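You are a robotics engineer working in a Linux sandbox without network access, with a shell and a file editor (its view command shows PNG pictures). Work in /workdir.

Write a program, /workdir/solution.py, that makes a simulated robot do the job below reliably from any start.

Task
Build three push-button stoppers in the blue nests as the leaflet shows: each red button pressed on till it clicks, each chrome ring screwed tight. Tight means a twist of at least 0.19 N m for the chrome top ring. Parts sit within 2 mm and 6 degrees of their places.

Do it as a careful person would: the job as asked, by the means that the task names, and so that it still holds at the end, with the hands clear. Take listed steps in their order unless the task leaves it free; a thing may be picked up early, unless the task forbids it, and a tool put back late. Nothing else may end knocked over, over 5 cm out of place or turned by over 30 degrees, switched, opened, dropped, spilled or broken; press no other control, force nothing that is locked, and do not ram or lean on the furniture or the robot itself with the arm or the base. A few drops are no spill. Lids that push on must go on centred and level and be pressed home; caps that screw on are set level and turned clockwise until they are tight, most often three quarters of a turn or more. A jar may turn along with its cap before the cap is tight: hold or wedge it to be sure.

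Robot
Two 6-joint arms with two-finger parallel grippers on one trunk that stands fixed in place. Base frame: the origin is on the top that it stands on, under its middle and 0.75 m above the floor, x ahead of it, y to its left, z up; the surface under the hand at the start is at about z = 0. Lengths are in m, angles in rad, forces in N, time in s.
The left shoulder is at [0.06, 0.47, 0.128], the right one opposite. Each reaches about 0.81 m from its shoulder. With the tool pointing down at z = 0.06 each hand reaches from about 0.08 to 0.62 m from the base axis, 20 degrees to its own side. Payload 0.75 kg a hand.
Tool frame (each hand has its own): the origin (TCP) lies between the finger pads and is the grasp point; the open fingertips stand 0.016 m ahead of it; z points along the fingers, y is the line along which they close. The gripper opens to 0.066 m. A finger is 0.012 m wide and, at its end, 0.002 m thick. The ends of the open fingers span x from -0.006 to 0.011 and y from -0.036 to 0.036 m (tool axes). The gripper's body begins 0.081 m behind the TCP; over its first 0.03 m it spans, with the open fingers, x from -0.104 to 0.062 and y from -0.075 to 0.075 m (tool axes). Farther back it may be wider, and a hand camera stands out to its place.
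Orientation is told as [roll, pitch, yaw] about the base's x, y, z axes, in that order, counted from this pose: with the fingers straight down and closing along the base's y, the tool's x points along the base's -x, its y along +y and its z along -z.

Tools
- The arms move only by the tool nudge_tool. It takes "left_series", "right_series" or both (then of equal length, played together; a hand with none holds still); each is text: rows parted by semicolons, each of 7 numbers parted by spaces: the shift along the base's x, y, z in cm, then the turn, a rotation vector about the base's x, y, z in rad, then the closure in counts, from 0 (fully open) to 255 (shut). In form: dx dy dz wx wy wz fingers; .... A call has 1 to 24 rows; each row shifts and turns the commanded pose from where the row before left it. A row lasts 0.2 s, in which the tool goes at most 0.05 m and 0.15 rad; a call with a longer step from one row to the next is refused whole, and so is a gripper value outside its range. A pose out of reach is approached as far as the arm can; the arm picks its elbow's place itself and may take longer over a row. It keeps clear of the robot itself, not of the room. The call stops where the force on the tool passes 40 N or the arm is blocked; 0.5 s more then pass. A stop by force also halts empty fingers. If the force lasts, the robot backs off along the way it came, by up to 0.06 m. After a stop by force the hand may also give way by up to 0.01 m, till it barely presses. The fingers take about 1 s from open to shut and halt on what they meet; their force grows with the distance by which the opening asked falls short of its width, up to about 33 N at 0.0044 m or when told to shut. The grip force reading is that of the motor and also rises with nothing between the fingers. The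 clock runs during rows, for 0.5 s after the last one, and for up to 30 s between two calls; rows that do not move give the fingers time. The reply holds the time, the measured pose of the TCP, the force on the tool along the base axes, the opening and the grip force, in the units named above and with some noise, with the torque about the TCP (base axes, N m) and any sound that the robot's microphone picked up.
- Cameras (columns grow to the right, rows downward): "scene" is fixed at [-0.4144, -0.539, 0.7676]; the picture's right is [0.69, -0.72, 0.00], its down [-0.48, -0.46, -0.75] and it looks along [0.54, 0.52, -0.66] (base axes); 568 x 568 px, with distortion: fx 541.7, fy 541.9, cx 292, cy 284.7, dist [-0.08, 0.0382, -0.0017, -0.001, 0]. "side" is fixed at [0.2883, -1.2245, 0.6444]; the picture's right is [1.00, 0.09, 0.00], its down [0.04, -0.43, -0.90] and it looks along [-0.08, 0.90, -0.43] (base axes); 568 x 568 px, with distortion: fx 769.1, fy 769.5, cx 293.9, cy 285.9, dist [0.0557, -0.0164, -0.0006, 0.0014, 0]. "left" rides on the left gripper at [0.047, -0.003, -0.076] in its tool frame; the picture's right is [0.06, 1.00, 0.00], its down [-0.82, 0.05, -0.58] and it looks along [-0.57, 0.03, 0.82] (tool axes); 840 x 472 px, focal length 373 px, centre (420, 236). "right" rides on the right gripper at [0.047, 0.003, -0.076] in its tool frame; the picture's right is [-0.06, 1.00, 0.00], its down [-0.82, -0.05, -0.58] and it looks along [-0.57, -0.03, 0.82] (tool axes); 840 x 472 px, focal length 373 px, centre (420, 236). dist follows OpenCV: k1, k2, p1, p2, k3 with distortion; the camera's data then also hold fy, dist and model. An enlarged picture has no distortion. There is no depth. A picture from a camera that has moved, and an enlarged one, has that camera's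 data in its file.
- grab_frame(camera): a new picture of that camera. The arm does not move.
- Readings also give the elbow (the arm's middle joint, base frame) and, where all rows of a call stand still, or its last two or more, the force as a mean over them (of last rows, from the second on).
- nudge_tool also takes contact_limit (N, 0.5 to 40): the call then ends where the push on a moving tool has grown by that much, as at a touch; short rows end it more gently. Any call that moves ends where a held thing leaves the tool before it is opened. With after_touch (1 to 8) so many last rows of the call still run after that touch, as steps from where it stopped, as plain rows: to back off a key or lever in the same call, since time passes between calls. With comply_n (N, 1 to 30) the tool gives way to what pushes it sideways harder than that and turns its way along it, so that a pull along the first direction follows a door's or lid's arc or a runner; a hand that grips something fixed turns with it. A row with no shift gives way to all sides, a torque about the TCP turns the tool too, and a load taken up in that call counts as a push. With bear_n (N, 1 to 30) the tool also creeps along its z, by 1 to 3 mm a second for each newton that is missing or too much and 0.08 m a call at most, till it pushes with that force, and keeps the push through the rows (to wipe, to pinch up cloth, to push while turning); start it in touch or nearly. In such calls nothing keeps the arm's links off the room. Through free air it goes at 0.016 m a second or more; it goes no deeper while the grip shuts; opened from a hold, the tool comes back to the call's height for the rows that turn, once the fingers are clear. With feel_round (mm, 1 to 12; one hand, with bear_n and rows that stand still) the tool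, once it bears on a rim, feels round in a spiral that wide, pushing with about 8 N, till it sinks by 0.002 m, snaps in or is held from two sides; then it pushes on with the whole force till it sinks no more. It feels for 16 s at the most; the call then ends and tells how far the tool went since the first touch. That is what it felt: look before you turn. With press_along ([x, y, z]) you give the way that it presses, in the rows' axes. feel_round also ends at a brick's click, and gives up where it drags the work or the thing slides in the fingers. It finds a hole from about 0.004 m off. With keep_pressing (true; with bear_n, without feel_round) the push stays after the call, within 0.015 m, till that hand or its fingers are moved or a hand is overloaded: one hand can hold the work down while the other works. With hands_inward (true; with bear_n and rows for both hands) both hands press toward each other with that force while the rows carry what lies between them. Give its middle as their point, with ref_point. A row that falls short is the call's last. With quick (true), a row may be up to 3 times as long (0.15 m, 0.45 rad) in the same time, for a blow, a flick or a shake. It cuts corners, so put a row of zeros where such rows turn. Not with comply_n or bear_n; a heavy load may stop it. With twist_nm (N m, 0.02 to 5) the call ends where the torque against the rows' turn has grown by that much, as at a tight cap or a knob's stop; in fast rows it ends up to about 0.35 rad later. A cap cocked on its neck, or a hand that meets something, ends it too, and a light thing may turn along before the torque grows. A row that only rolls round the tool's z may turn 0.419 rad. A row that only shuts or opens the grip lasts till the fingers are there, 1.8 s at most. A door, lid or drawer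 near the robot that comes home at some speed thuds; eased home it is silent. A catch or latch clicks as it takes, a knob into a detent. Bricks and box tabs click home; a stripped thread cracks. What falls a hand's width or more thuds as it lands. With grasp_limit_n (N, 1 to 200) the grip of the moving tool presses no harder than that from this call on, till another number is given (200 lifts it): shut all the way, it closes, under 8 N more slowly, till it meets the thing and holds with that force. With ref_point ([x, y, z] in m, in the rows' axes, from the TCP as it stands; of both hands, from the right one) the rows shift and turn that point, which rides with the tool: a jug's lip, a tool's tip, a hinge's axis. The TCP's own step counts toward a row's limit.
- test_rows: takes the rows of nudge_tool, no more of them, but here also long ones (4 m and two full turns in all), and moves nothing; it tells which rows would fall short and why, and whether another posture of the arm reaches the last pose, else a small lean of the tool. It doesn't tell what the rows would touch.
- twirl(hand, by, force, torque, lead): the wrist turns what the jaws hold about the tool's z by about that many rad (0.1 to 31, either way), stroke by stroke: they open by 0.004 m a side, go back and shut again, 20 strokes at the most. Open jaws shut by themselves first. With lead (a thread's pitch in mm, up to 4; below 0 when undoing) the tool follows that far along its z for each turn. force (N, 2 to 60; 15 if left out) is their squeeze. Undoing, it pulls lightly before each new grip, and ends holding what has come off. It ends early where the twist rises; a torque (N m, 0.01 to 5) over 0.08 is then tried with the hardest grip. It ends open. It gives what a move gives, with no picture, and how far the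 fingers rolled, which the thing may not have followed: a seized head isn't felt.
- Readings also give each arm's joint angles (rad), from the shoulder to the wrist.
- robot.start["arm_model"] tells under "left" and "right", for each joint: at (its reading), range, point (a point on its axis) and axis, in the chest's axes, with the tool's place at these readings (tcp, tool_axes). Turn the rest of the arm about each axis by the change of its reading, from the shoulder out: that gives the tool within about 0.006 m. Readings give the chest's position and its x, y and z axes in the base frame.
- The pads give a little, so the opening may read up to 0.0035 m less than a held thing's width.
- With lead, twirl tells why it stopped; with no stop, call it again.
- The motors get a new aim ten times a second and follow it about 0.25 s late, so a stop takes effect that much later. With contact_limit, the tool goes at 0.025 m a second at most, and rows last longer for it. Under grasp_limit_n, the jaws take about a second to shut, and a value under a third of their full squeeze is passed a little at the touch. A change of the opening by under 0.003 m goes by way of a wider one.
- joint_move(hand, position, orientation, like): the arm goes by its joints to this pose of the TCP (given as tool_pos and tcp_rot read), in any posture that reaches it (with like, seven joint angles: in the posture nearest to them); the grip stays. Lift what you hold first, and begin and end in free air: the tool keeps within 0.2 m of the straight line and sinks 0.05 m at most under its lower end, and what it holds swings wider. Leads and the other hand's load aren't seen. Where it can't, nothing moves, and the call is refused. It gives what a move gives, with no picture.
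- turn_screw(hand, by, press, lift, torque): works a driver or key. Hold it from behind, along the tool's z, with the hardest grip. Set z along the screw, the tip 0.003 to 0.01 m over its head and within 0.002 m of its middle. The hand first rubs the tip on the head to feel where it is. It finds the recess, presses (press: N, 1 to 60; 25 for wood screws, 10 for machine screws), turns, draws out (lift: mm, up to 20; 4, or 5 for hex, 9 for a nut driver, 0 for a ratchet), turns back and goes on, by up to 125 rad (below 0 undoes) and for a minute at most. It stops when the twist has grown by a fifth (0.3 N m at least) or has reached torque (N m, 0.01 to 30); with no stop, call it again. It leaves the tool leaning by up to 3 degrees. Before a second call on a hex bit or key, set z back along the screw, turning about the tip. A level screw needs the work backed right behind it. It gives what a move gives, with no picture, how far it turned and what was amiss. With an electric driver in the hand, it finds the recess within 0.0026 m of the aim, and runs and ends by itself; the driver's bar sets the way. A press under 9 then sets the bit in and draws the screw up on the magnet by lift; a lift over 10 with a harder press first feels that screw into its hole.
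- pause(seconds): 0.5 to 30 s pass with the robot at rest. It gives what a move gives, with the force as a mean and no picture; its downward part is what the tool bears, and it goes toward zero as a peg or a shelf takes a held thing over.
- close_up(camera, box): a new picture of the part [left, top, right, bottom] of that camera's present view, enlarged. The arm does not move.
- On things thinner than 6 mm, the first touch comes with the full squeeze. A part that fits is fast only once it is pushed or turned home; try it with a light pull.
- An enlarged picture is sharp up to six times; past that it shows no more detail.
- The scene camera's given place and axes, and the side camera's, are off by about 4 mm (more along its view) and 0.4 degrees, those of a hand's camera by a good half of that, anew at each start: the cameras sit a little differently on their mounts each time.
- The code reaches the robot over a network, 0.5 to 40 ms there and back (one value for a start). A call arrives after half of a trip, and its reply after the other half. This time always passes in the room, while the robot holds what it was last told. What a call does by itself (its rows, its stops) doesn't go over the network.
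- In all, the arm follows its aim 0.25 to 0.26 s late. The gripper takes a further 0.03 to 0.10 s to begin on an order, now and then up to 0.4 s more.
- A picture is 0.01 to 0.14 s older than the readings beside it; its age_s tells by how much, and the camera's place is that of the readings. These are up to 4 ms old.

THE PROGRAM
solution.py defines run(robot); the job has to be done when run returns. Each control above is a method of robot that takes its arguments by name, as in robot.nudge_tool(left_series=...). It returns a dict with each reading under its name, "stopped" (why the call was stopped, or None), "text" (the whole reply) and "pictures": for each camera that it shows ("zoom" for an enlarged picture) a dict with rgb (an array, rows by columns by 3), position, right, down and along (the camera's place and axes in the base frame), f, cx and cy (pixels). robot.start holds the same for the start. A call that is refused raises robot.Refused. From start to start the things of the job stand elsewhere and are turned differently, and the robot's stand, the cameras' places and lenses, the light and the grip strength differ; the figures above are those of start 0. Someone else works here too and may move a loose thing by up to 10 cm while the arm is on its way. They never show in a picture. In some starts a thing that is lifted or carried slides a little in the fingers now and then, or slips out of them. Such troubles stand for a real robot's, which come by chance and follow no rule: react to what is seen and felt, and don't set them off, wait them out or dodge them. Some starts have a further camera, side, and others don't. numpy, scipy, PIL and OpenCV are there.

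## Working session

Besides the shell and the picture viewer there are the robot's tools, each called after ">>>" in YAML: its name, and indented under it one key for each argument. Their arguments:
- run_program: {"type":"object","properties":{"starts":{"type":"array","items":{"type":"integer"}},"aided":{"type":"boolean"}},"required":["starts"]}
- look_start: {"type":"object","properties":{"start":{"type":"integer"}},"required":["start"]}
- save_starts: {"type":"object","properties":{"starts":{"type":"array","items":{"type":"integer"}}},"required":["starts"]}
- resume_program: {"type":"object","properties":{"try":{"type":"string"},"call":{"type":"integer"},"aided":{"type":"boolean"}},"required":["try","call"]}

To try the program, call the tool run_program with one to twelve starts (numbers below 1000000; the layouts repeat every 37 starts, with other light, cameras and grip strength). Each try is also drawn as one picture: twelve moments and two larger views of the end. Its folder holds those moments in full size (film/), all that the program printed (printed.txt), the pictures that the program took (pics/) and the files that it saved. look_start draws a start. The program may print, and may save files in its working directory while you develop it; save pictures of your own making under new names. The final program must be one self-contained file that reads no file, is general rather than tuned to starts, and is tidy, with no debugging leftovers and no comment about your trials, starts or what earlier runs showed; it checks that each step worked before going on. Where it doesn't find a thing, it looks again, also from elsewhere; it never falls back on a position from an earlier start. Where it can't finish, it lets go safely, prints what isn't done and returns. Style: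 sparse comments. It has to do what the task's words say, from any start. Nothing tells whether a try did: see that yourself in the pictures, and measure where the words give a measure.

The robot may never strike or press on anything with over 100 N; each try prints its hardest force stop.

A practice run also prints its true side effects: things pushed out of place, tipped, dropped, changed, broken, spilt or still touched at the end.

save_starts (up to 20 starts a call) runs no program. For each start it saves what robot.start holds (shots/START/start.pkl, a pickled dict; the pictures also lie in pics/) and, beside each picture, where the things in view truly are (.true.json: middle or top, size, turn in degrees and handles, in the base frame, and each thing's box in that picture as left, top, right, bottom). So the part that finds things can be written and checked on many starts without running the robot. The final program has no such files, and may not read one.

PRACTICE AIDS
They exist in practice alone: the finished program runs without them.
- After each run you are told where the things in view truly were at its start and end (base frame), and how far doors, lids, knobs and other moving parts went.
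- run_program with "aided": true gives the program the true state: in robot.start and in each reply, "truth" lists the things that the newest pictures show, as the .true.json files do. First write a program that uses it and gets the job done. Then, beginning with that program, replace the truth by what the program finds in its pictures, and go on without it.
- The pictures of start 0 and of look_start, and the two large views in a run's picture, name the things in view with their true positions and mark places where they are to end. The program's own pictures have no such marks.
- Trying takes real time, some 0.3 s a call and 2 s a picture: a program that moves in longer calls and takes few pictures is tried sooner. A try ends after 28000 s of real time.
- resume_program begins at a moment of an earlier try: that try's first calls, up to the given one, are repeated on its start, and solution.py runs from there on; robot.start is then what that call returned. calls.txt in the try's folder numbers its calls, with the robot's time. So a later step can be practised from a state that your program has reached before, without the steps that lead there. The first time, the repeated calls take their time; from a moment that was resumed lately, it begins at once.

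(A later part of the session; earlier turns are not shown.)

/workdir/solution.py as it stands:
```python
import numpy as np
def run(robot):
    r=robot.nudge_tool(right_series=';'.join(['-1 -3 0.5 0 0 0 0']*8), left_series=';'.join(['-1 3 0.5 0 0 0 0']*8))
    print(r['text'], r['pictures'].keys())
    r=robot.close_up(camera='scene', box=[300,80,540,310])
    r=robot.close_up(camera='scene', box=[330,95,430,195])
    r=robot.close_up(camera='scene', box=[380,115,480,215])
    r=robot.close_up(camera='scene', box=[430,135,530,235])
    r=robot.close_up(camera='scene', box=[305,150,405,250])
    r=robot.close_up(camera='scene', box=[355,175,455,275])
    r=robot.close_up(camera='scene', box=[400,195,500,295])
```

View /workdir/v/m.png

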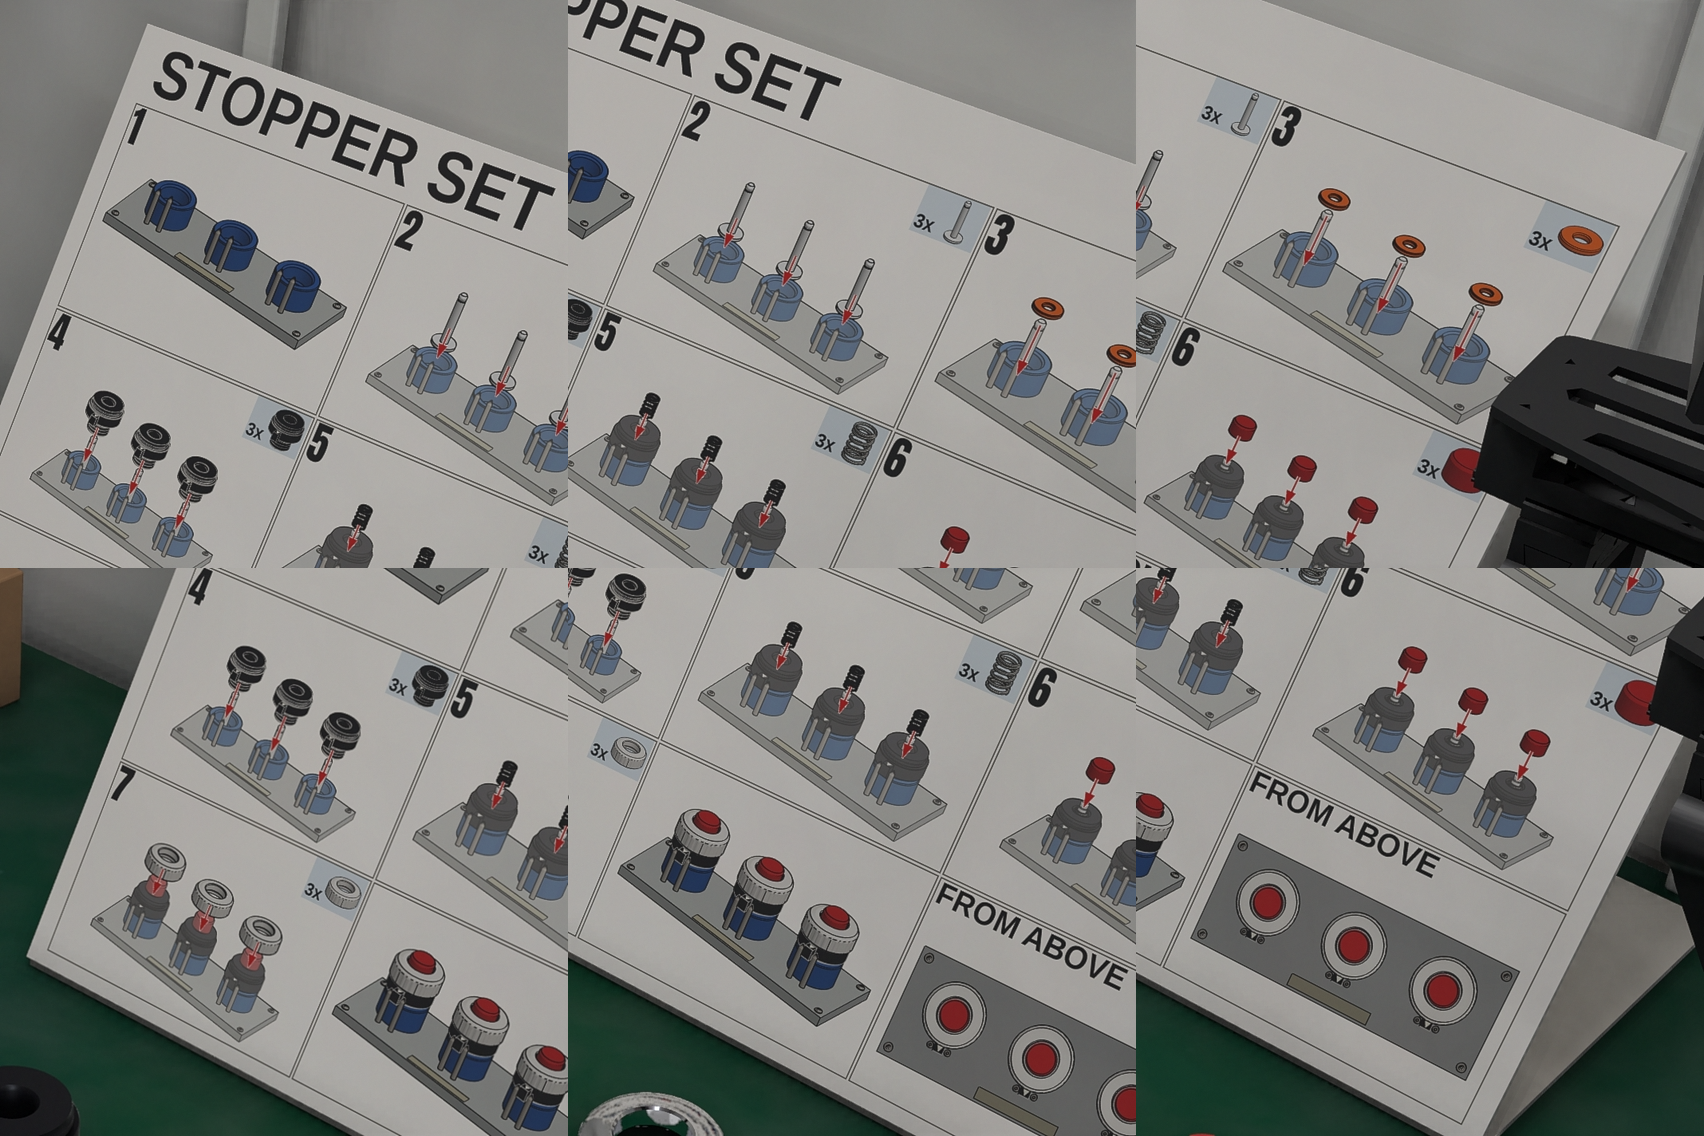

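```bash
cd /workdir; cat > lay.py <<'EOF'
import json,pickle,numpy as np,glob
import matplotlib
EOF
python3 -c "import matplotlib" ; python3 -c "import cv2,scipy,numpy;print(cv2.__version__,scipy.__version__,numpy.__version__)"; pip list 2>/dev/null | head -40; which gcc g++ cc; free -g
python3 - <<'EOF'
import json,pickle,numpy as np,glob,collections
by=collections.defaultdict(list)
for i in range(20):
    s=pickle.load(open(f'/workdir/shots/{i}/start.pkl','rb'))
    T=json.load(open(f'/workdir/shots/{i}/pics/000_scene.true.json'))
    c=collections.Counter(t['name'].split()[-1] for t in T['things'])
    print(i,s['left_tool_pos'],s['left_tcp_rot'],s['right_tool_pos'],s['right_tcp_rot'],list(s['pictures'].keys())[3:],s['chest position'],s['pictures']['scene']['position'],round(s['pictures']['scene']['f']),dict(c).values(), T.keys())
    for t in T['things']: by[t['name']].append(t['centre']+[t['yaw'],i])
for k,v in by.items():
    v=np.array(v); print(k,len(v),v.min(0),v.max(0))
print(np.array(by['orange valve gasket'])[::3])
EOF
```

```text
4.12.0 1.16.1 2.3.5
               total        used        free      shared  buff/cache   available
Mem:               3           0           3           0           0           3
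Swap:              0           0           0
0 [0.3212, 0.149, 0.2293] [0.009, 0.007, -0.002] [0.316, -0.1613, 0.2295] [-0.009, 0.007, 0.002] ['side'] [0.0, 0.0001, 0.1279] [-0.4144 -0.539   0.7676] 542 dict_values([3, 3, 3, 3, 2, 2]) dict_keys(['time_s', 'things'])
1 [0.3102, 0.1719, 0.2584] [0.009, 0.007, 0.0] [0.3468, -0.0703, 0.2271] [-0.012, 0.009, 0.002] ['side'] [-0.0002, -0.0, 0.128] [ 0.514  -0.8408  0.6896] 525 dict_values([3, 3, 3, 3, 2, 2]) dict_keys(['time_s', 'things'])
2 [0.393, 0.3056, 0.2295] [0.006, 0.009, -0.002] [0.2896, -0.0127, 0.2266] [-0.016, 0.007, 0.002] ['side'] [0.0002, 0.0, 0.1279] [ 0.3724 -0.9512  0.359 ] 702 dict_values([3, 3, 3, 3, 2, 2]) dict_keys(['time_s', 'things'])
3 [0.3027, 0.387, 0.271] [0.003, 0.007, -0.001] [0.396, -0.4698, 0.2055] [0.0, 0.007, 0.003] ['side'] [-0.0, -0.0, 0.128] [-0.319  -0.7553  1.1629] 600 dict_values([3, 3, 3, 3, 2, 2]) dict_keys(['time_s', 'things'])
4 [0.2931, 0.299, 0.3491] [0.005, 0.007, 0.0] [0.2902, -0.0011, 0.2272] [-0.01, 0.007, 0.002] ['side'] [-0.0001, 0.0002, 0.1279] [ 0.3042 -1.0744  0.8128] 702 dict_values([3, 3, 3, 3, 2, 2]) dict_keys(['time_s', 'things'])
5 [0.3154, 0.2756, 0.3193] [0.007, 0.009, 0.0] [0.3489, -0.0641, 0.2495] [-0.011, 0.007, 0.0] ['side'] [0.0002, 0.0, 0.1279] [-0.1229 -0.7989  1.1739] 676 dict_values([3, 3, 3, 3, 2, 2]) dict_keys(['time_s', 'things'])
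6 [0.3894, 0.2538, 0.2291] [0.009, 0.011, 0.0] [0.3516, -0.0435, 0.2267] [-0.014, 0.008, 0.001] ['side'] [-0.0001, 0.0001, 0.128] [-0.3372 -0.6019  1.2423] 680 dict_values([3, 3, 3, 3, 2, 2]) dict_keys(['time_s', 'things'])
7 [0.3242, 0.1425, 0.2293] [0.009, 0.007, -0.002] [0.396, -0.4694, 0.2238] [-0.002, 0.009, 0.002] ['side'] [-0.0, 0.0001, 0.1281] [ 0.5445 -0.9218  1.1632] 658 dict_values([3, 3, 3, 3, 2, 2]) dict_keys(['time_s', 'things'])
8 [0.2768, 0.3144, 0.3526] [0.007, 0.007, 0.0] [0.3955, -0.47, 0.2043] [-0.004, 0.012, -0.002] ['side'] [-0.0001, 0.0, 0.1281] [-0.1883 -0.5131  1.0291] 551 dict_values([3, 3, 3, 3, 2, 2]) dict_keys(['time_s', 'things'])
9 [0.3591, 0.2857, 0.268] [0.005, 0.009, 0.0] [0.3957, -0.4699, 0.2049] [0.0, 0.009, 0.002] ['side'] [0.0001, -0.0001, 0.1281] [ 0.0303 -0.5081  0.9867] 530 dict_values([3, 3, 3, 3, 2, 2]) dict_keys(['time_s', 'things'])
10 [0.286, 0.2099, 0.3227] [0.007, 0.005, 0.002] [0.2907, -0.0238, 0.2672] [0.004, -0.002, 0.002] ['side'] [-0.0002, 0.0001, 0.128] [ 0.4113 -0.9363  0.3676] 624 dict_values([3, 3, 3, 3, 2, 2]) dict_keys(['time_s', 'things'])
11 [0.3216, 0.1486, 0.229] [0.011, 0.005, 0.0] [0.3281, -0.1341, 0.2736] [-0.01, 0.009, 0.0] ['side'] [-0.0002, -0.0001, 0.1281] [ 0.433  -1.1873  0.831 ] 702 dict_values([3, 3, 3, 3, 2, 2]) dict_keys(['time_s', 'things'])
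12 [0.4144, 0.3047, 0.2293] [0.007, 0.011, 0.0] [0.286, -0.0505, 0.2653] [-0.012, 0.007, 0.001] ['side'] [0.0, 0.0, 0.1281] [ 0.3958 -0.7899  0.7769] 557 dict_values([3, 3, 3, 3, 2, 2]) dict_keys(['time_s', 'things'])
13 [0.3608, 0.2123, 0.229] [0.009, 0.009, -0.002] [0.3479, -0.0676, 0.2274] [-0.012, 0.009, 0.002] ['side'] [0.0002, -0.0, 0.1279] [-0.1024 -1.0661  0.905 ] 681 dict_values([3, 3, 3, 3, 2, 2]) dict_keys(['time_s', 'things'])
14 [0.2723, 0.2266, 0.3317] [0.005, 0.007, -0.002] [0.2897, -0.0089, 0.2271] [-0.014, 0.007, 0.002] ['side'] [0.0001, -0.0, 0.128] [-0.4047 -0.9782  1.441 ] 702 dict_values([3, 3, 3, 3, 2, 2]) dict_keys(['time_s', 'things'])
15 [0.3405, 0.099, 0.228] [0.012, 0.009, 0.0] [0.3036, -0.1826, 0.2502] [-0.009, 0.005, 0.002] ['side'] [0.0001, 0.0001, 0.1281] [ 0.5021 -0.748   0.7546] 527 dict_values([3, 3, 3, 3, 2, 2]) dict_keys(['time_s', 'things'])
16 [0.3409, 0.2431, 0.2299] [0.007, 0.007, -0.002] [0.3507, -0.0489, 0.2274] [-0.012, 0.009, 0.002] ['side'] [0.0001, -0.0, 0.1279] [-0.1008 -0.6097  0.8887] 544 dict_values([3, 3, 3, 3, 2, 2]) dict_keys(['time_s', 'things'])
17 [0.341, 0.0966, 0.2288] [0.011, 0.007, -0.002] [0.3188, -0.1538, 0.2296] [-0.009, 0.007, 0.002] ['side'] [-0.0002, 0.0001, 0.1279] [-0.6664 -0.8044  0.9372] 591 dict_values([3, 3, 3, 3, 2, 2]) dict_keys(['time_s', 'things'])
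18 [0.39, 0.2644, 0.2294] [0.003, 0.011, -0.002] [0.3456, -0.0777, 0.2536] [-0.01, 0.011, 0.002] ['side'] [0.0001, -0.0, 0.1281] [-0.144  -0.7191  1.2386] 700 dict_values([3, 3, 3, 3, 2, 2]) dict_keys(['time_s', 'things'])
19 [0.3551, 0.2215, 0.2295] [0.009, 0.005, -0.002] [0.2888, -0.0266, 0.2276] [-0.014, 0.005, 0.002] ['side'] [-0.0, 0.0001, 0.128] [ 0.3359 -0.823   0.6954] 551 dict_values([3, 3, 3, 3, 2, 2]) dict_keys(['time_s', 'things'])
white stopper valve 60 [ 3.10e-02 -2.11e-01  3.10e-02 -1.79e+02  0.00e+00] [5.60e-01 5.46e-01 3.10e-02 1.74e+02 1.90e+01]
orange valve gasket 60 [ 2.65e-01  1.80e-01  3.60e-02 -9.00e+01  0.00e+00] [ 3.65e-01  4.20e-01  3.60e-02 -9.00e+01  1.90e+01]
black stopper body 60 [-1.40e-02 -3.50e-02  2.10e-02 -1.78e+02  0.00e+00] [5.06e-01 5.40e-01 2.10e-02 1.76e+02 1.90e+01]
small steel spring 60 [ 1.50e-02 -4.74e-01  8.00e-03 -1.79e+02  0.00e+00] [5.73e-01 1.54e-01 1.70e-02 1.73e+02 1.90e+01]
red push button 40 [ 5.00e-02 -4.90e-01  8.00e-03 -1.75e+02  0.00e+00] [6.15e-01 8.50e-02 8.00e-03 1.68e+02 1.90e+01]
chrome top ring 40 [ 8.40e-02 -4.60e-01  1.00e-02 -1.75e+02  0.00e+00] [5.80e-01 1.02e-01 1.00e-02 1.71e+02 1.90e+01]
[[ 2.65e-01  3.20e-01  3.60e-02 -9.00e+01  0.00e+00]
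 [ 3.15e-01  3.20e-01  3.60e-02 -9.00e+01  1.00e+00]
 [ 3.65e-01  3.70e-01  3.60e-02 -9.00e+01  2.00e+00]
 [ 3.15e-01  4.20e-01  3.60e-02 -9.00e+01  3.00e+00]
 [ 3.65e-01  4.20e-01  3.60e-02 -9.00e+01  4.00e+00]
 [ 3.65e-01  3.70e-01  3.60e-02 -9.00e+01  5.00e+00]
 [ 3.15e-01  4.20e-01  3.60e-02 -9.00e+01  6.00e+00]
 [ 3.65e-01  3.70e-01  3.60e-02 -9.00e+01  7.00e+00]
 [ 2.65e-01  4.20e-01  3.60e-02 -9.00e+01  8.00e+00]
 [ 3.65e-01  3.70e-01  3.60e-02 -9.00e+01  9.00e+00]
 [ 3.65e-01  3.70e-01  3.60e-02 -9.00e+01  1.00e+01]
 [ 3.15e-01  3.20e-01  3.60e-02 -9.00e+01  1.10e+01]
 [ 3.65e-01  3.70e-01  3.60e-02 -9.00e+01  1.20e+01]
 [ 3.65e-01  3.70e-01  3.60e-02 -9.00e+01  1.30e+01]
 [ 3.15e-01  4.20e-01  3.60e-02 -9.00e+01  1.40e+01]
 [ 2.65e-01  3.20e-01  3.60e-02 -9.00e+01  1.50e+01]
 [ 3.15e-01  4.20e-01  3.60e-02 -9.00e+01  1.60e+01]
 [ 3.15e-01  3.20e-01  3.60e-02 -9.00e+01  1.70e+01]
 [ 3.65e-01  3.70e-01  3.60e-02 -9.00e+01  1.80e+01]
 [ 3.65e-01  3.70e-01  3.60e-02 -9.00e+01  1.90e+01]]Traceback (most recent call last):
  File "<string>", line 1, in <module>
    import matplotlib
ModuleNotFoundError: No module named 'matplotlib'
which: no gcc in (/usr/local/sbin:/usr/local/bin:/usr/sbin:/usr/bin:/sbin:/bin)
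which: no g++ in (/usr/local/sbin:/usr/local/bin:/usr/sbin:/usr/bin:/sbin:/bin)
which: no cc in (/usr/local/sbin:/usr/local/bin:/usr/sbin:/usr/bin:/sbin:/bin)
```

```bash
cd /workdir; rm lay.py; python3 - <<'EOF'
import json,pickle,numpy as np,glob,collections,cv2
col={'valve':(255,255,255),'gasket':(0,140,255),'body':(0,0,0),'spring':(255,200,0),'button':(0,0,255),'ring':(200,0,200)}
im=np.full((800,1300,3),120,np.uint8)
P=lambda x,y:(int(650-y*1000),int(700-x*1000))
for g in np.arange(-0.6,0.7,0.1):
    cv2.line(im,P(-.1,g),P(.7,g),(100,100,100)); cv2.line(im,P(g,-.65),P(g,.65),(100,100,100))
for y in(-.47,.47): cv2.circle(im,P(.06,y),90,(50,50,50),2)
cv2.circle(im,P(0,0),3,(50,50,50),2)
for i in range(20):
    T=json.load(open(f'/workdir/shots/{i}/pics/000_scene.true.json'))
    for t in T['things']:
        k=t['name'].split()[-1]
        cv2.circle(im,P(*t['centre'][:2]),7,col[k],-1)
        cv2.putText(im,str(i),P(t['centre'][0],t['centre'][1]-.008),0,.35,col[k])
        if t['tilt']>1 or (k=='spring' and t['centre'][2]!=0.011): print(i,t)
    c=np.array([t['centre'][:2] for t in T['things']]); d=np.linalg.norm(c[:,None]-c[None],axis=2)+np.eye(len(c)); j=np.unravel_index(d.argmin(),d.shape)
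    print('  min',i,d.min().round(3),T['things'][j[0]]['name'],T['things'][j[1]]['name'])
cv2.imwrite('v/m.png',im)
EOF
```

```text
  min 0 0.058 white stopper valve small steel spring
1 {'name': 'small steel spring', 'centre': [0.311, -0.395, 0.017], 'size': [0.017, 0.017, 0.022], 'yaw': -164.0, 'tilt': 0, 'foot_top_z': [0.006, 0.028], 'box': [266, 412, 276, 428]}
  min 1 0.069 small steel spring white stopper valve
  min 2 0.051 small steel spring small steel spring
  min 3 0.038 small steel spring small steel spring
  min 4 0.065 white stopper valve orange valve gasket
  min 5 0.069 white stopper valve black stopper body
  min 6 0.062 white stopper valve white stopper valve
  min 7 0.038 small steel spring small steel spring
8 {'name': 'small steel spring', 'centre': [0.248, -0.175, 0.017], 'size': [0.017, 0.017, 0.022], 'yaw': 33.0, 'tilt': 0, 'foot_top_z': [0.006, 0.028], 'box': [401, 387, 410, 397]}
  min 8 0.07 orange valve gasket orange valve gasket
  min 9 0.066 white stopper valve black stopper body
10 {'name': 'small steel spring', 'centre': [0.385, -0.27, 0.017], 'size': [0.017, 0.017, 0.022], 'yaw': -175.0, 'tilt': 0, 'foot_top_z': [0.006, 0.028], 'box': [300, 371, 313, 392]}
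  min 10 0.07 orange valve gasket orange valve gasket
  min 11 0.048 small steel spring red push button
  min 12 0.07 orange valve gasket orange valve gasket
  min 13 0.07 orange valve gasket orange valve gasket
14 {'name': 'small steel spring', 'centre': [0.31, -0.244, 0.017], 'size': [0.017, 0.017, 0.022], 'yaw': 101.0, 'tilt': 0, 'foot_top_z': [0.006, 0.028], 'box': [368, 382, 375, 392]}
  min 14 0.059 white stopper valve white stopper valve
  min 15 0.047 small steel spring white stopper valve
  min 16 0.07 small steel spring white stopper valve
  min 17 0.07 orange valve gasket orange valve gasket
18 {'name': 'small steel spring', 'centre': [0.364, -0.139, 0.008], 'size': [0.017, 0.017, 0.022], 'yaw': -1.0, 'tilt': 90, 'foot_top_z': [-0.004, 0.02]}
  min 18 0.07 orange valve gasket orange valve gasket
  min 19 0.07 orange valve gasket orange valve gasket
```

View /workdir/v/m.png

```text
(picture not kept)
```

```bash
cd /workdir; mkdir -p dev; cat > dev/base0.py <<'EOF'
import numpy as np, pickle, time
from scipy.spatial.transform import Rotation as Rot
R0=np.diag([-1.,1,-1])
LOG=[]
class Rob:
    def __init__(s,robot):
        s.r=robot; s.last=robot.start; s.grip={'left':0,'right':0}
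        s.rec('start',{},robot.start)
    def rec(s,name,kw,r):
        d={k:v for k,v in r.items() if k!='pictures'}
        d['pictures']={c:{k:v for k,v in p.items() if k!='rgb'} for c,p in r.get('pictures',{}).items()}
        LOG.append((name,kw,d))
    def call(s,name,**kw):
        r=getattr(s.r,name)(**kw); s.rec(name,kw,r)
        if 'left_tool_pos' in r: s.last=r
        return r
    def pose(s,h):
        return np.array(s.last[h+'_tool_pos']), Rot.from_euler('xyz',s.last[h+'_tcp_rot']).as_matrix()@R0
    def rows(s,h,rows,**kw):
        t=';'.join(' '.join('%.5f'%v for v in list(np.array(r[:3])*100)+list(r[3:6]))+' %d'%s.grip[h] for r in rows)
        return s.call('nudge_tool',**{h+'_series':t},**kw)
    def rel(s,h,d,w=(0,0,0),step=.03,still=0,**kw):
        d=np.array(d,float); w=np.array(w,float)
        n=int(max(1,np.ceil(np.linalg.norm(d)/step),np.ceil(np.linalg.norm(w)/.13)))
        rows=[np.r_[d,w]/n]*n+[np.zeros(6)]*still
        while rows:
            r=s.rows(h,rows[:24],**kw); rows=rows[24:]
        return r
    def goto(s,h,p,rpy=(0,0,0),**kw):
        p0,Ra=s.pose(h); Rb=Rot.from_euler('xyz',rpy).as_matrix()@R0
        return s.rel(h,np.array(p)-p0,Rot.from_matrix(Rb@Ra.T).as_rotvec(),**kw)
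    def save(s):
        pickle.dump(LOG,open('log.pkl','wb'))
EOF
cat dev/base0.py > solution.py; cat >> solution.py <<'EOF'
def run(robot):
    R=Rob(robot); t0=time.time()
    R.goto('right',[.25,-.4,.25])
    R.goto('left',[.21,.0,.12])
    def pr(tag): 
        l=R.last; print(tag,l['time_s'],l['left_tool_pos'],l['left_tcp_rot'],l['left_joint angles'],l['left_contact_force'])
    pr('at')
    for i in range(3): R.rel('left',[0,0,0]); pr('zero')
    for ax in range(3):
        for sg,n in ((1,6),(-1,12),(1,6)):
            for i in range(n):
                d=np.zeros(3); d[ax]=sg*.002
                R.rel('left',d); pr('%d %d'%(ax,sg))
    print(R.last['text'], time.time()-t0)
    r=R.call('grab_frame',camera='left'); print(r.keys(), r['text'], {k:v for k,v in r['pictures']['left'].items() if k!='rgb'})
    print(time.time()-t0)
    R.save()
EOF
```

```text
(no output)
```

>>> run_program:
  starts: [0]

```text
start 0: the program ran to its end; ended at 58 s after 78 calls; force stops 0; side effects: none; picture: runs/004_start0/film.png
truly, at the start (base frame, m): white stopper valve middle [0.085, -0.021, 0.031], turned 144.0 degrees; orange valve gasket middle [0.265, 0.32, 0.036], turned -90.0 degrees; black stopper body middle [0.286, 0.462, 0.021], turned -46.0 degrees; small steel spring middle [0.499, -0.355, 0.011], turned -7.0 degrees; white stopper valve middle [0.082, 0.137, 0.031], turned 79.0 degrees; orange valve gasket middle [0.265, 0.25, 0.036], turned -90.0 degrees; black stopper body middle [-0.014, 0.164, 0.021], turned -70.0 degrees; small steel spring middle [0.338, -0.008, 0.011], turned 24.0 degrees; white stopper valve middle [0.389, 0.219, 0.031], turned -71.0 degrees; orange valve gasket middle [0.265, 0.18, 0.036], turned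 -90.0 degrees; black stopper body middle [0.302, 0.086, 0.021], turned -132.0 degrees; small steel spring middle [0.065, -0.075, 0.011], turned -24.0 degrees; red push button middle [0.089, -0.14, 0.008], turned 68.0 degrees; chrome top ring middle [0.34, -0.066, 0.01], turned 171.0 degrees; red push button middle [0.157, -0.226, 0.008], turned -167.0 degrees; chrome top ring middle [0.428, -0.355, 0.01], turned 9.0 degrees
truly, at the end (base frame, m): white stopper valve middle [0.085, -0.021, 0.031], turned 144.0 degrees; orange valve gasket middle [0.265, 0.32, 0.036], turned -90.0 degrees; black stopper body middle [0.286, 0.462, 0.021], turned -46.0 degrees; small steel spring middle [0.499, -0.355, 0.011], turned -7.0 degrees; white stopper valve middle [0.082, 0.137, 0.031], turned 79.0 degrees; orange valve gasket middle [0.265, 0.25, 0.036], turned -90.0 degrees; black stopper body middle [-0.014, 0.164, 0.021], turned -70.0 degrees; small steel spring middle [0.338, -0.008, 0.011], turned 24.0 degrees; white stopper valve middle [0.389, 0.219, 0.031], turned -71.0 degrees; orange valve gasket middle [0.265, 0.18, 0.036], turned -90.0 degrees; black stopper body middle [0.302, 0.086, 0.021], turned -132.0 degrees; small steel spring middle [0.065, -0.075, 0.011], turned -24.0 degrees; red push button middle [0.089, -0.14, 0.008], turned 68.0 degrees; chrome top ring middle [0.34, -0.066, 0.01], turned 171.0 degrees; red push button middle [0.157, -0.226, 0.008], turned -167.0 degrees; chrome top ring middle [0.428, -0.355, 0.01], turned 9.0 degrees
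-15.0, 3.0]
2 -1 50.9 [0.209, 0.0014, 0.1067] [0.016, -0.002, -0.003] [1.265, 0.515, 0.0, 1.236, -0.005, 1.407, 1.262] [4.7, -13.8, 1.5]
2 -1 51.6 [0.2089, 0.0018, 0.1052] [0.016, -0.002, -0.003] [1.265, 0.515, 0.0, 1.241, -0.005, 1.401, 1.262] [5.2, -15.1, 1.7]
2 -1 52.3 [0.2089, 0.0016, 0.104] [0.014, -0.002, -0.003] [1.265, 0.513, 0.0, 1.246, -0.005, 1.395, 1.262] [4.2, -13.4, 2.3]
2 -1 53.0 [0.2089, 0.0017, 0.1033] [0.012, -0.002, -0.003] [1.265, 0.513, 0.0, 1.248, -0.005, 1.391, 1.262] [4.4, -13.5, 2.3]
2 -1 53.7 [0.2091, 0.0014, 0.1021] [0.011, -0.003, -0.003] [1.265, 0.513, 0.0, 1.253, -0.005, 1.384, 1.262] [3.4, -13.0, 3.5]
2 1 54.5 [0.2091, 0.0016, 0.102] [0.011, -0.003, -0.003] [1.265, 0.513, 0.0, 1.253, -0.005, 1.384, 1.262] [3.1, -10.7, 0.9]
2 1 55.2 [0.209, 0.0022, 0.1018] [0.012, -0.002, -0.003] [1.265, 0.513, 0.0, 1.253, -0.005, 1.386, 1.262] [1.5, -5.1, -2.0]
2 1 55.9 [0.2084, 0.0033, 0.102] [0.019, 0.0, -0.004] [1.265, 0.513, 0.0, 1.253, -0.005, 1.393, 1.262] [-1.1, 3.7, -5.6]
2 1 56.6 [0.2083, 0.0038, 0.1023] [0.021, 0.0, -0.004] [1.265, 0.513, 0.0, 1.253, -0.005, 1.396, 1.262] [-1.3, 3.1, -6.5]
2 1 57.3 [0.2085, 0.0036, 0.1044] [0.023, 0.0, -0.003] [1.265, 0.513, 0.0, 1.246, -0.005, 1.405, 1.262] [-1.9, 5.9, -6.0]
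2 1 58.0 [0.2084, 0.003, 0.1068] [0.021, 0.0, -0.004] [1.265, 0.511, 0.0, 1.239, -0.005, 1.412, 1.262] [-1.3, 5.7, -6.6]
time_s: 58.0
left_tool_pos: [0.2084, 0.003, 0.1068]
left_tcp_rot: [0.021, 0.0, -0.004]
left_contact_force: [-1.3, 5.7, -6.6]
left_ft_torque: [-0.34, -0.08, 0.04]
left_grip_width: 0.0659
left_gripper_force: 0.1
left_joint angles: [1.265, 0.511, 0.0, 1.239, -0.005, 1.412, 1.262]
left_elbow: [0.1188, 0.2807, 0.3583]
right_tool_pos: [0.2499, -0.4004, 0.2547]
right_tcp_rot: [0.012, -0.002, -0.003]
right_contact_force: [0.8, 0.5, -0.6]
right_ft_torque: [-0.01, -0.02, -0.03]
right_grip_width: 0.0658
right_gripper_force: 0.0
right_joint angles: [0.34, -0.518, 0.0, 1.967, 0.012, 1.688, 0.344]
right_elbow: [-0.0312, -0.5004, 0.4198]
left joints allow a turn about the tool's z of: [4.189, -1.745]
chest position: [0.0, 0.0001, 0.1279]
chest axes: [[1.0, 0.0, 0.0], [0.0, 1.0, 0.0], [0.0, 0.0, 1.0]] 33.55117630958557
dict_keys(['stopped', 'text', 'taken', 'pictures']) taken {'position': array([ 0.1618, -0.0004,  0.1826]), 'right': array([-0.0572,  0.9981,  0.0225]), 'down': array([0.8167, 0.0337, 0.576 ]), 'along': array([ 0.5742,  0.0513, -0.8171]), 'f': 372.8, 'cx': 420.0, 'cy': 236.0, 'age_s': 0.022}
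34.224573373794556
```

```bash
cd /workdir; d=$(ls -d runs/* | tail -1); echo $d; ls $d $d/pics; head -80 $d/printed.txt
```

```text
runs/004_start0
runs/004_start0:
calls.txt
film
film.png
log.pkl
pics
printed.txt
solution.py

runs/004_start0/pics:
000_left.json
000_left.png
000_right.json
000_right.png
000_scene.json
000_scene.png
000_side.json
000_side.png
088_left.json
088_left.png
at 4.5 [0.2095, 0.0064, 0.1215] [0.003, -0.004, -0.005] [1.26, 0.478, 0.0, 1.244, -0.003, 1.419, 1.255] [-3.4, 15.1, -3.3]
zero 5.2 [0.2095, 0.005, 0.1213] [0.001, -0.006, -0.005] [1.262, 0.482, 0.0, 1.241, -0.003, 1.419, 1.257] [-4.1, 15.1, -1.4]
zero 5.9 [0.2095, 0.0047, 0.1214] [0.0, -0.006, -0.005] [1.262, 0.482, 0.0, 1.241, -0.003, 1.419, 1.257] [-4.0, 14.2, -1.0]
zero 6.7 [0.2095, 0.0046, 0.1214] [0.0, -0.006, -0.005] [1.262, 0.482, 0.0, 1.239, -0.003, 1.419, 1.257] [-3.3, 13.5, -1.7]
0 1 7.4 [0.2099, 0.0039, 0.1217] [-0.002, -0.006, -0.005] [1.262, 0.483, 0.0, 1.236, -0.003, 1.419, 1.257] [-5.8, 16.2, -2.8]
0 1 8.1 [0.2113, 0.0041, 0.1217] [-0.002, -0.006, -0.004] [1.258, 0.485, 0.0, 1.236, -0.003, 1.419, 1.255] [-6.3, 16.0, -3.0]
0 1 8.8 [0.2134, 0.0035, 0.1218] [-0.004, -0.007, -0.003] [1.255, 0.487, 0.0, 1.23, -0.003, 1.419, 1.251] [-5.0, 14.8, -2.3]
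0 1 9.5 [0.2152, 0.0033, 0.1215] [-0.005, -0.007, -0.003] [1.251, 0.49, 0.0, 1.227, -0.003, 1.419, 1.248] [-5.8, 16.2, -3.7]
0 1 10.2 [0.2172, 0.003, 0.1213] [-0.007, -0.007, -0.003] [1.248, 0.492, 0.0, 1.222, -0.003, 1.419, 1.244] [-5.9, 16.7, -4.3]
0 1 10.9 [0.2194, 0.0033, 0.1215] [-0.007, -0.007, -0.003] [1.244, 0.494, 0.0, 1.22, -0.005, 1.419, 1.241] [-4.5, 14.4, -2.9]
0 -1 11.6 [0.2195, 0.0033, 0.1215] [-0.007, -0.007, -0.003] [1.244, 0.494, 0.0, 1.22, -0.005, 1.419, 1.241] [-3.1, 9.2, -0.8]
0 -1 12.4 [0.2185, 0.0031, 0.1216] [-0.007, -0.007, -0.003] [1.246, 0.494, 0.0, 1.22, -0.005, 1.419, 1.241] [-2.9, 9.4, -1.4]
0 -1 13.1 [0.2171, 0.0024, 0.1213] [-0.005, -0.007, -0.004] [1.25, 0.494, 0.0, 1.22, -0.005, 1.419, 1.244] [0.7, 1.5, 1.5]
0 -1 13.8 [0.2149, 0.0019, 0.121] [-0.005, -0.007, -0.005] [1.253, 0.494, 0.0, 1.222, -0.005, 1.419, 1.25] [2.8, -5.8, 4.7]
0 -1 14.5 [0.2126, 0.0019, 0.12] [-0.002, -0.007, -0.005] [1.258, 0.494, 0.0, 1.223, -0.005, 1.419, 1.253] [2.2, -5.4, 3.4]
0 -1 15.2 [0.2107, 0.0022, 0.1191] [0.0, -0.005, -0.005] [1.26, 0.494, 0.0, 1.227, -0.005, 1.419, 1.255] [4.0, -8.9, 4.2]
0 -1 15.9 [0.2079, 0.0018, 0.1182] [0.003, -0.005, -0.005] [1.267, 0.494, 0.0, 1.23, -0.005, 1.419, 1.26] [3.0, -8.6, 4.5]
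0 -1 16.6 [0.2069, 0.0017, 0.1179] [0.003, -0.005, -0.005] [1.269, 0.494, 0.0, 1.23, -0.005, 1.419, 1.264] [3.8, -9.2, 4.3]
0 -1 17.4 [0.2044, 0.0017, 0.1166] [0.005, -0.004, -0.005] [1.274, 0.494, 0.0, 1.236, -0.005, 1.417, 1.269] [3.5, -10.6, 3.8]
0 -1 18.1 [0.2029, 0.0023, 0.1148] [0.009, -0.003, -0.003] [1.276, 0.494, 0.0, 1.243, -0.005, 1.414, 1.272] [4.2, -12.4, 2.9]
0 -1 18.8 [0.2006, 0.0022, 0.1139] [0.011, -0.001, -0.003] [1.281, 0.494, 0.0, 1.244, -0.005, 1.412, 1.276] [4.0, -12.2, 2.5]
0 -1 19.5 [0.1988, 0.002, 0.1128] [0.014, -0.002, -0.005] [1.285, 0.494, 0.0, 1.25, -0.005, 1.41, 1.281] [4.8, -13.4, 3.2]
0 1 20.2 [0.1987, 0.0021, 0.1128] [0.014, -0.002, -0.005] [1.285, 0.494, 0.0, 1.25, -0.005, 1.41, 1.281] [2.5, -9.6, 2.1]
0 1 20.9 [0.1992, 0.0027, 0.1129] [0.012, -0.002, -0.004] [1.283, 0.494, 0.0, 1.25, -0.005, 1.41, 1.279] [1.4, -4.8, 0.5]
0 1 21.6 [0.2014, 0.0032, 0.1129] [0.012, -0.002, -0.004] [1.279, 0.494, 0.0, 1.25, -0.005, 1.41, 1.276] [0.2, -1.8, -1.3]
0 1 22.3 [0.2031, 0.0034, 0.1133] [0.012, -0.002, -0.004] [1.276, 0.494, 0.0, 1.248, -0.005, 1.41, 1.272] [-4.0, 9.2, -4.2]
0 1 23.1 [0.2046, 0.0038, 0.1136] [0.01, -0.002, -0.004] [1.272, 0.494, 0.0, 1.248, -0.005, 1.41, 1.269] [-4.0, 10.3, -3.9]
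0 1 23.8 [0.207, 0.0035, 0.1145] [0.007, -0.003, -0.003] [1.267, 0.494, 0.0, 1.244, -0.005, 1.41, 1.264] [-3.8, 11.3, -3.9]
1 1 24.5 [0.2079, 0.0038, 0.1148] [0.007, -0.003, -0.003] [1.265, 0.494, 0.0, 1.243, -0.005, 1.41, 1.262] [-1.7, 1.7, -1.3]
1 1 25.2 [0.2081, 0.0046, 0.1138] [0.011, -0.004, -0.003] [1.265, 0.492, 0.0, 1.246, -0.005, 1.41, 1.26] [3.9, -13.3, 2.3]
1 1 25.9 [0.2082, 0.0067, 0.1103] [0.017, 0.0, -0.005] [1.264, 0.492, 0.0, 1.258, -0.005, 1.407, 1.26] [5.0, -16.0, 3.0]
1 1 26.6 [0.208, 0.0091, 0.1069] [0.024, 0.002, -0.004] [1.262, 0.492, 0.0, 1.272, -0.005, 1.401, 1.258] [5.3, -18.5, 1.9]
1 1 27.3 [0.208, 0.0113, 0.1058] [0.028, 0.004, -0.003] [1.262, 0.489, 0.0, 1.281, -0.005, 1.398, 1.257] [6.4, -18.6, 0.7]
1 1 28.1 [0.2081, 0.0138, 0.1059] [0.028, 0.004, -0.003] [1.258, 0.48, 0.0, 1.295, -0.005, 1.393, 1.255] [5.6, -18.2, 0.7]
1 -1 28.8 [0.2082, 0.0139, 0.1061] [0.028, 0.004, -0.003] [1.258, 0.48, 0.0, 1.297, -0.005, 1.393, 1.255] [0.3, -0.3, -5.4]
1 -1 29.5 [0.2086, 0.0121, 0.108] [0.021, 0.0, -0.004] [1.258, 0.48, 0.0, 1.29, -0.005, 1.393, 1.255] [-1.7, 6.9, -5.3]
1 -1 30.2 [0.2093, 0.0108, 0.1107] [0.016, -0.001, -0.003] [1.258, 0.478, 0.0, 1.281, -0.005, 1.396, 1.255] [-2.7, 8.6, -5.4]
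1 -1 30.9 [0.2099, 0.0083, 0.1145] [0.007, -0.003, -0.003] [1.258, 0.478, 0.0, 1.269, -0.005, 1.4, 1.255] [-3.9, 12.2, -4.6]
1 -1 31.6 [0.2096, 0.0059, 0.1186] [-0.002, -0.007, -0.006] [1.262, 0.478, 0.0, 1.253, -0.005, 1.407, 1.257] [-4.0, 14.2, -3.6]
1 -1 32.3 [0.2101, 0.0038, 0.1216] [-0.007, -0.009, -0.005] [1.262, 0.48, 0.0, 1.241, -0.005, 1.41, 1.257] [-5.0, 17.1, -5.1]
1 -1 33.0 [0.2095, 0.0019, 0.1213] [-0.007, -0.009, -0.005] [1.264, 0.487, 0.0, 1.23, -0.005, 1.415, 1.258] [-5.2, 17.1, -4.8]
1 -1 33.8 [0.2095, 0.0004, 0.1216] [-0.007, -0.009, -0.005] [1.265, 0.492, 0.0, 1.222, -0.005, 1.419, 1.26] [-5.0, 17.8, -3.5]
1 -1 34.5 [0.2098, -0.0019, 0.1213] [-0.005, -0.009, -0.005] [1.265, 0.501, 0.0, 1.21, -0.005, 1.424, 1.26] [-5.1, 17.5, -3.9]
1 -1 35.2 [0.2097, -0.0043, 0.1207] [-0.005, -0.009, -0.005] [1.267, 0.511, 0.0, 1.194, -0.005, 1.429, 1.262] [-4.7, 17.4, -4.0]
1 -1 35.9 [0.2099, -0.0059, 0.1212] [-0.007, -0.009, -0.005] [1.267, 0.517, 0.0, 1.183, -0.005, 1.433, 1.262] [-5.4, 18.1, -4.6]
1 -1 36.6 [0.2101, -0.0084, 0.1211] [-0.007, -0.009, -0.005] [1.269, 0.525, 0.0, 1.169, -0.005, 1.438, 1.264] [-4.4, 18.3, -3.0]
1 1 37.3 [0.2101, -0.0085, 0.1211] [-0.007, -0.009, -0.005] [1.269, 0.525, 0.0, 1.169, -0.005, 1.438, 1.264] [-1.8, 8.0, -0.8]
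1 1 38.0 [0.21, -0.0074, 0.1197] [-0.002, -0.007, -0.006] [1.269, 0.525, 0.0, 1.173, -0.005, 1.438, 1.264] [2.7, -8.0, 3.8]
1 1 38.8 [0.2091, -0.0048, 0.115] [0.007, -0.004, -0.005] [1.269, 0.525, 0.0, 1.19, -0.005, 1.433, 1.264] [2.7, -11.9, 3.5]
1 1 39.5 [0.2085, -0.0033, 0.1125] [0.014, -0.002, -0.005] [1.269, 0.525, 0.0, 1.199, -0.005, 1.431, 1.264] [3.8, -14.7, 3.3]
1 1 40.2 [0.2081, -0.0009, 0.1085] [0.021, 0.0, -0.005] [1.269, 0.525, 0.0, 1.213, -0.005, 1.424, 1.264] [4.3, -17.1, 2.0]
1 1 40.9 [0.2083, 0.0011, 0.1054] [0.026, 0.002, -0.003] [1.267, 0.524, 0.0, 1.223, -0.005, 1.421, 1.264] [5.2, -19.1, 1.6]
2 1 41.6 [0.2084, 0.0013, 0.1059] [0.026, 0.002, -0.003] [1.267, 0.524, 0.0, 1.225, -0.005, 1.421, 1.262] [5.2, -16.9, -0.8]
2 1 42.3 [0.208, 0.002, 0.1061] [0.029, 0.004, -0.003] [1.267, 0.522, 0.0, 1.225, -0.005, 1.424, 1.262] [1.9, -5.4, -5.3]
2 1 43.0 [0.2082, 0.0027, 0.1065] [0.033, 0.004, -0.004] [1.267, 0.522, 0.0, 1.223, -0.005, 1.428, 1.262] [0.1, -2.6, -6.9]
2 1 43.8 [0.2077, 0.0036, 0.1085] [0.035, 0.005, -0.003] [1.267, 0.518, 0.0, 1.223, -0.005, 1.435, 1.262] [-0.5, -1.1, -6.7]
2 1 44.5 [0.2079, 0.0032, 0.1107] [0.033, 0.003, -0.003] [1.267, 0.518, 0.0, 1.216, -0.005, 1.44, 1.262] [-1.1, 0.8, -7.6]
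2 1 45.2 [0.2082, 0.003, 0.113] [0.033, 0.003, -0.003] [1.265, 0.518, 0.0, 1.21, -0.005, 1.447, 1.262] [-0.9, 1.0, -8.0]
2 -1 45.9 [0.2083, 0.0029, 0.1134] [0.031, 0.003, -0.003] [1.265, 0.517, 0.0, 1.208, -0.005, 1.447, 1.262] [2.9, -9.5, -2.9]
2 -1 46.6 [0.2086, 0.0021, 0.1136] [0.028, 0.002, -0.004] [1.265, 0.517, 0.0, 1.21, -0.005, 1.443, 1.262] [4.4, -15.9, 0.4]
2 -1 47.3 [0.2086, 0.0015, 0.1126] [0.024, 0.002, -0.004] [1.265, 0.517, 0.0, 1.213, -0.005, 1.436, 1.262] [6.8, -17.7, 2.1]
2 -1 48.0 [0.2087, 0.0012, 0.1121] [0.021, 0.0, -0.004] [1.265, 0.517, 0.0, 1.215, -0.005, 1.433, 1.262] [5.1, -18.0, 1.5]
2 -1 48.8 [0.2087, 0.0019, 0.1106] [0.022, 0.0, -0.003] [1.265, 0.515, 0.0, 1.22, -0.005, 1.428, 1.262] [4.0, -13.9, 1.7]
2 -1 49.5 [0.2089, 0.0014, 0.1091] [0.019, 0.0, -0.003] [1.265, 0.515, 0.0, 1.225, -0.005, 1.421, 1.262] [4.0, -15.9, 3.5]
2 -1 50.2 [0.2089, 0.0011, 0.1084] [0.018, -0.002, -0.003] [1.265, 0.515, 0.0, 1.23, -0.005, 1.414, 1.262] [4.0, -15.0, 3.0]
2 -1 50.9 [0.209, 0.0014, 0.1067] [0.016, -0.002, -0.003] [1.265, 0.515, 0.0, 1.236, -0.005, 1.407, 1.262] [4.7, -13.8, 1.5]
2 -1 51.6 [0.2089, 0.0018, 0.1052] [0.016, -0.002, -0.003] [1.265, 0.515, 0.0, 1.241, -0.005, 1.401, 1.262] [5.2, -15.1, 1.7]
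2 -1 52.3 [0.2089, 0.0016, 0.104] [0.014, -0.002, -0.003] [1.265, 0.513, 0.0, 1.246, -0.005, 1.395, 1.262] [4.2, -13.4, 2.3]
2 -1 53.0 [0.2089, 0.0017, 0.1033] [0.012, -0.002, -0.003] [1.265, 0.513, 0.0, 1.248, -0.005, 1.391, 1.262] [4.4, -13.5, 2.3]
2 -1 53.7 [0.2091, 0.0014, 0.1021] [0.011, -0.003, -0.003] [1.265, 0.513, 0.0, 1.253, -0.005, 1.384, 1.262] [3.4, -13.0, 3.5]
2 1 54.5 [0.2091, 0.0016, 0.102] [0.011, -0.003, -0.003] [1.265, 0.513, 0.0, 1.253, -0.005, 1.384, 1.262] [3.1, -10.7, 0.9]
2 1 55.2 [0.209, 0.0022, 0.1018] [0.012, -0.002, -0.003] [1.265, 0.513, 0.0, 1.253, -0.005, 1.386, 1.262] [1.5, -5.1, -2.0]
2 1 55.9 [0.2084, 0.0033, 0.102] [0.019, 0.0, -0.004] [1.265, 0.513, 0.0, 1.253, -0.005, 1.393, 1.262] [-1.1, 3.7, -5.6]
2 1 56.6 [0.2083, 0.0038, 0.1023] [0.021, 0.0, -0.004] [1.265, 0.513, 0.0, 1.253, -0.005, 1.396, 1.262] [-1.3, 3.1, -6.5]
2 1 57.3 [0.2085, 0.0036, 0.1044] [0.023, 0.0, -0.003] [1.265, 0.513, 0.0, 1.246, -0.005, 1.405, 1.262] [-1.9, 5.9, -6.0]
2 1 58.0 [0.2084, 0.003, 0.1068] [0.021, 0.0, -0.004] [1.265, 0.511, 0.0, 1.239, -0.005, 1.412, 1.262] [-1.3, 5.7, -6.6]
time_s: 58.0
left_tool_pos: [0.2084, 0.003, 0.1068]
left_tcp_rot: [0.021, 0.0, -0.004]
left_contact_force: [-1.3, 5.7, -6.6]
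```

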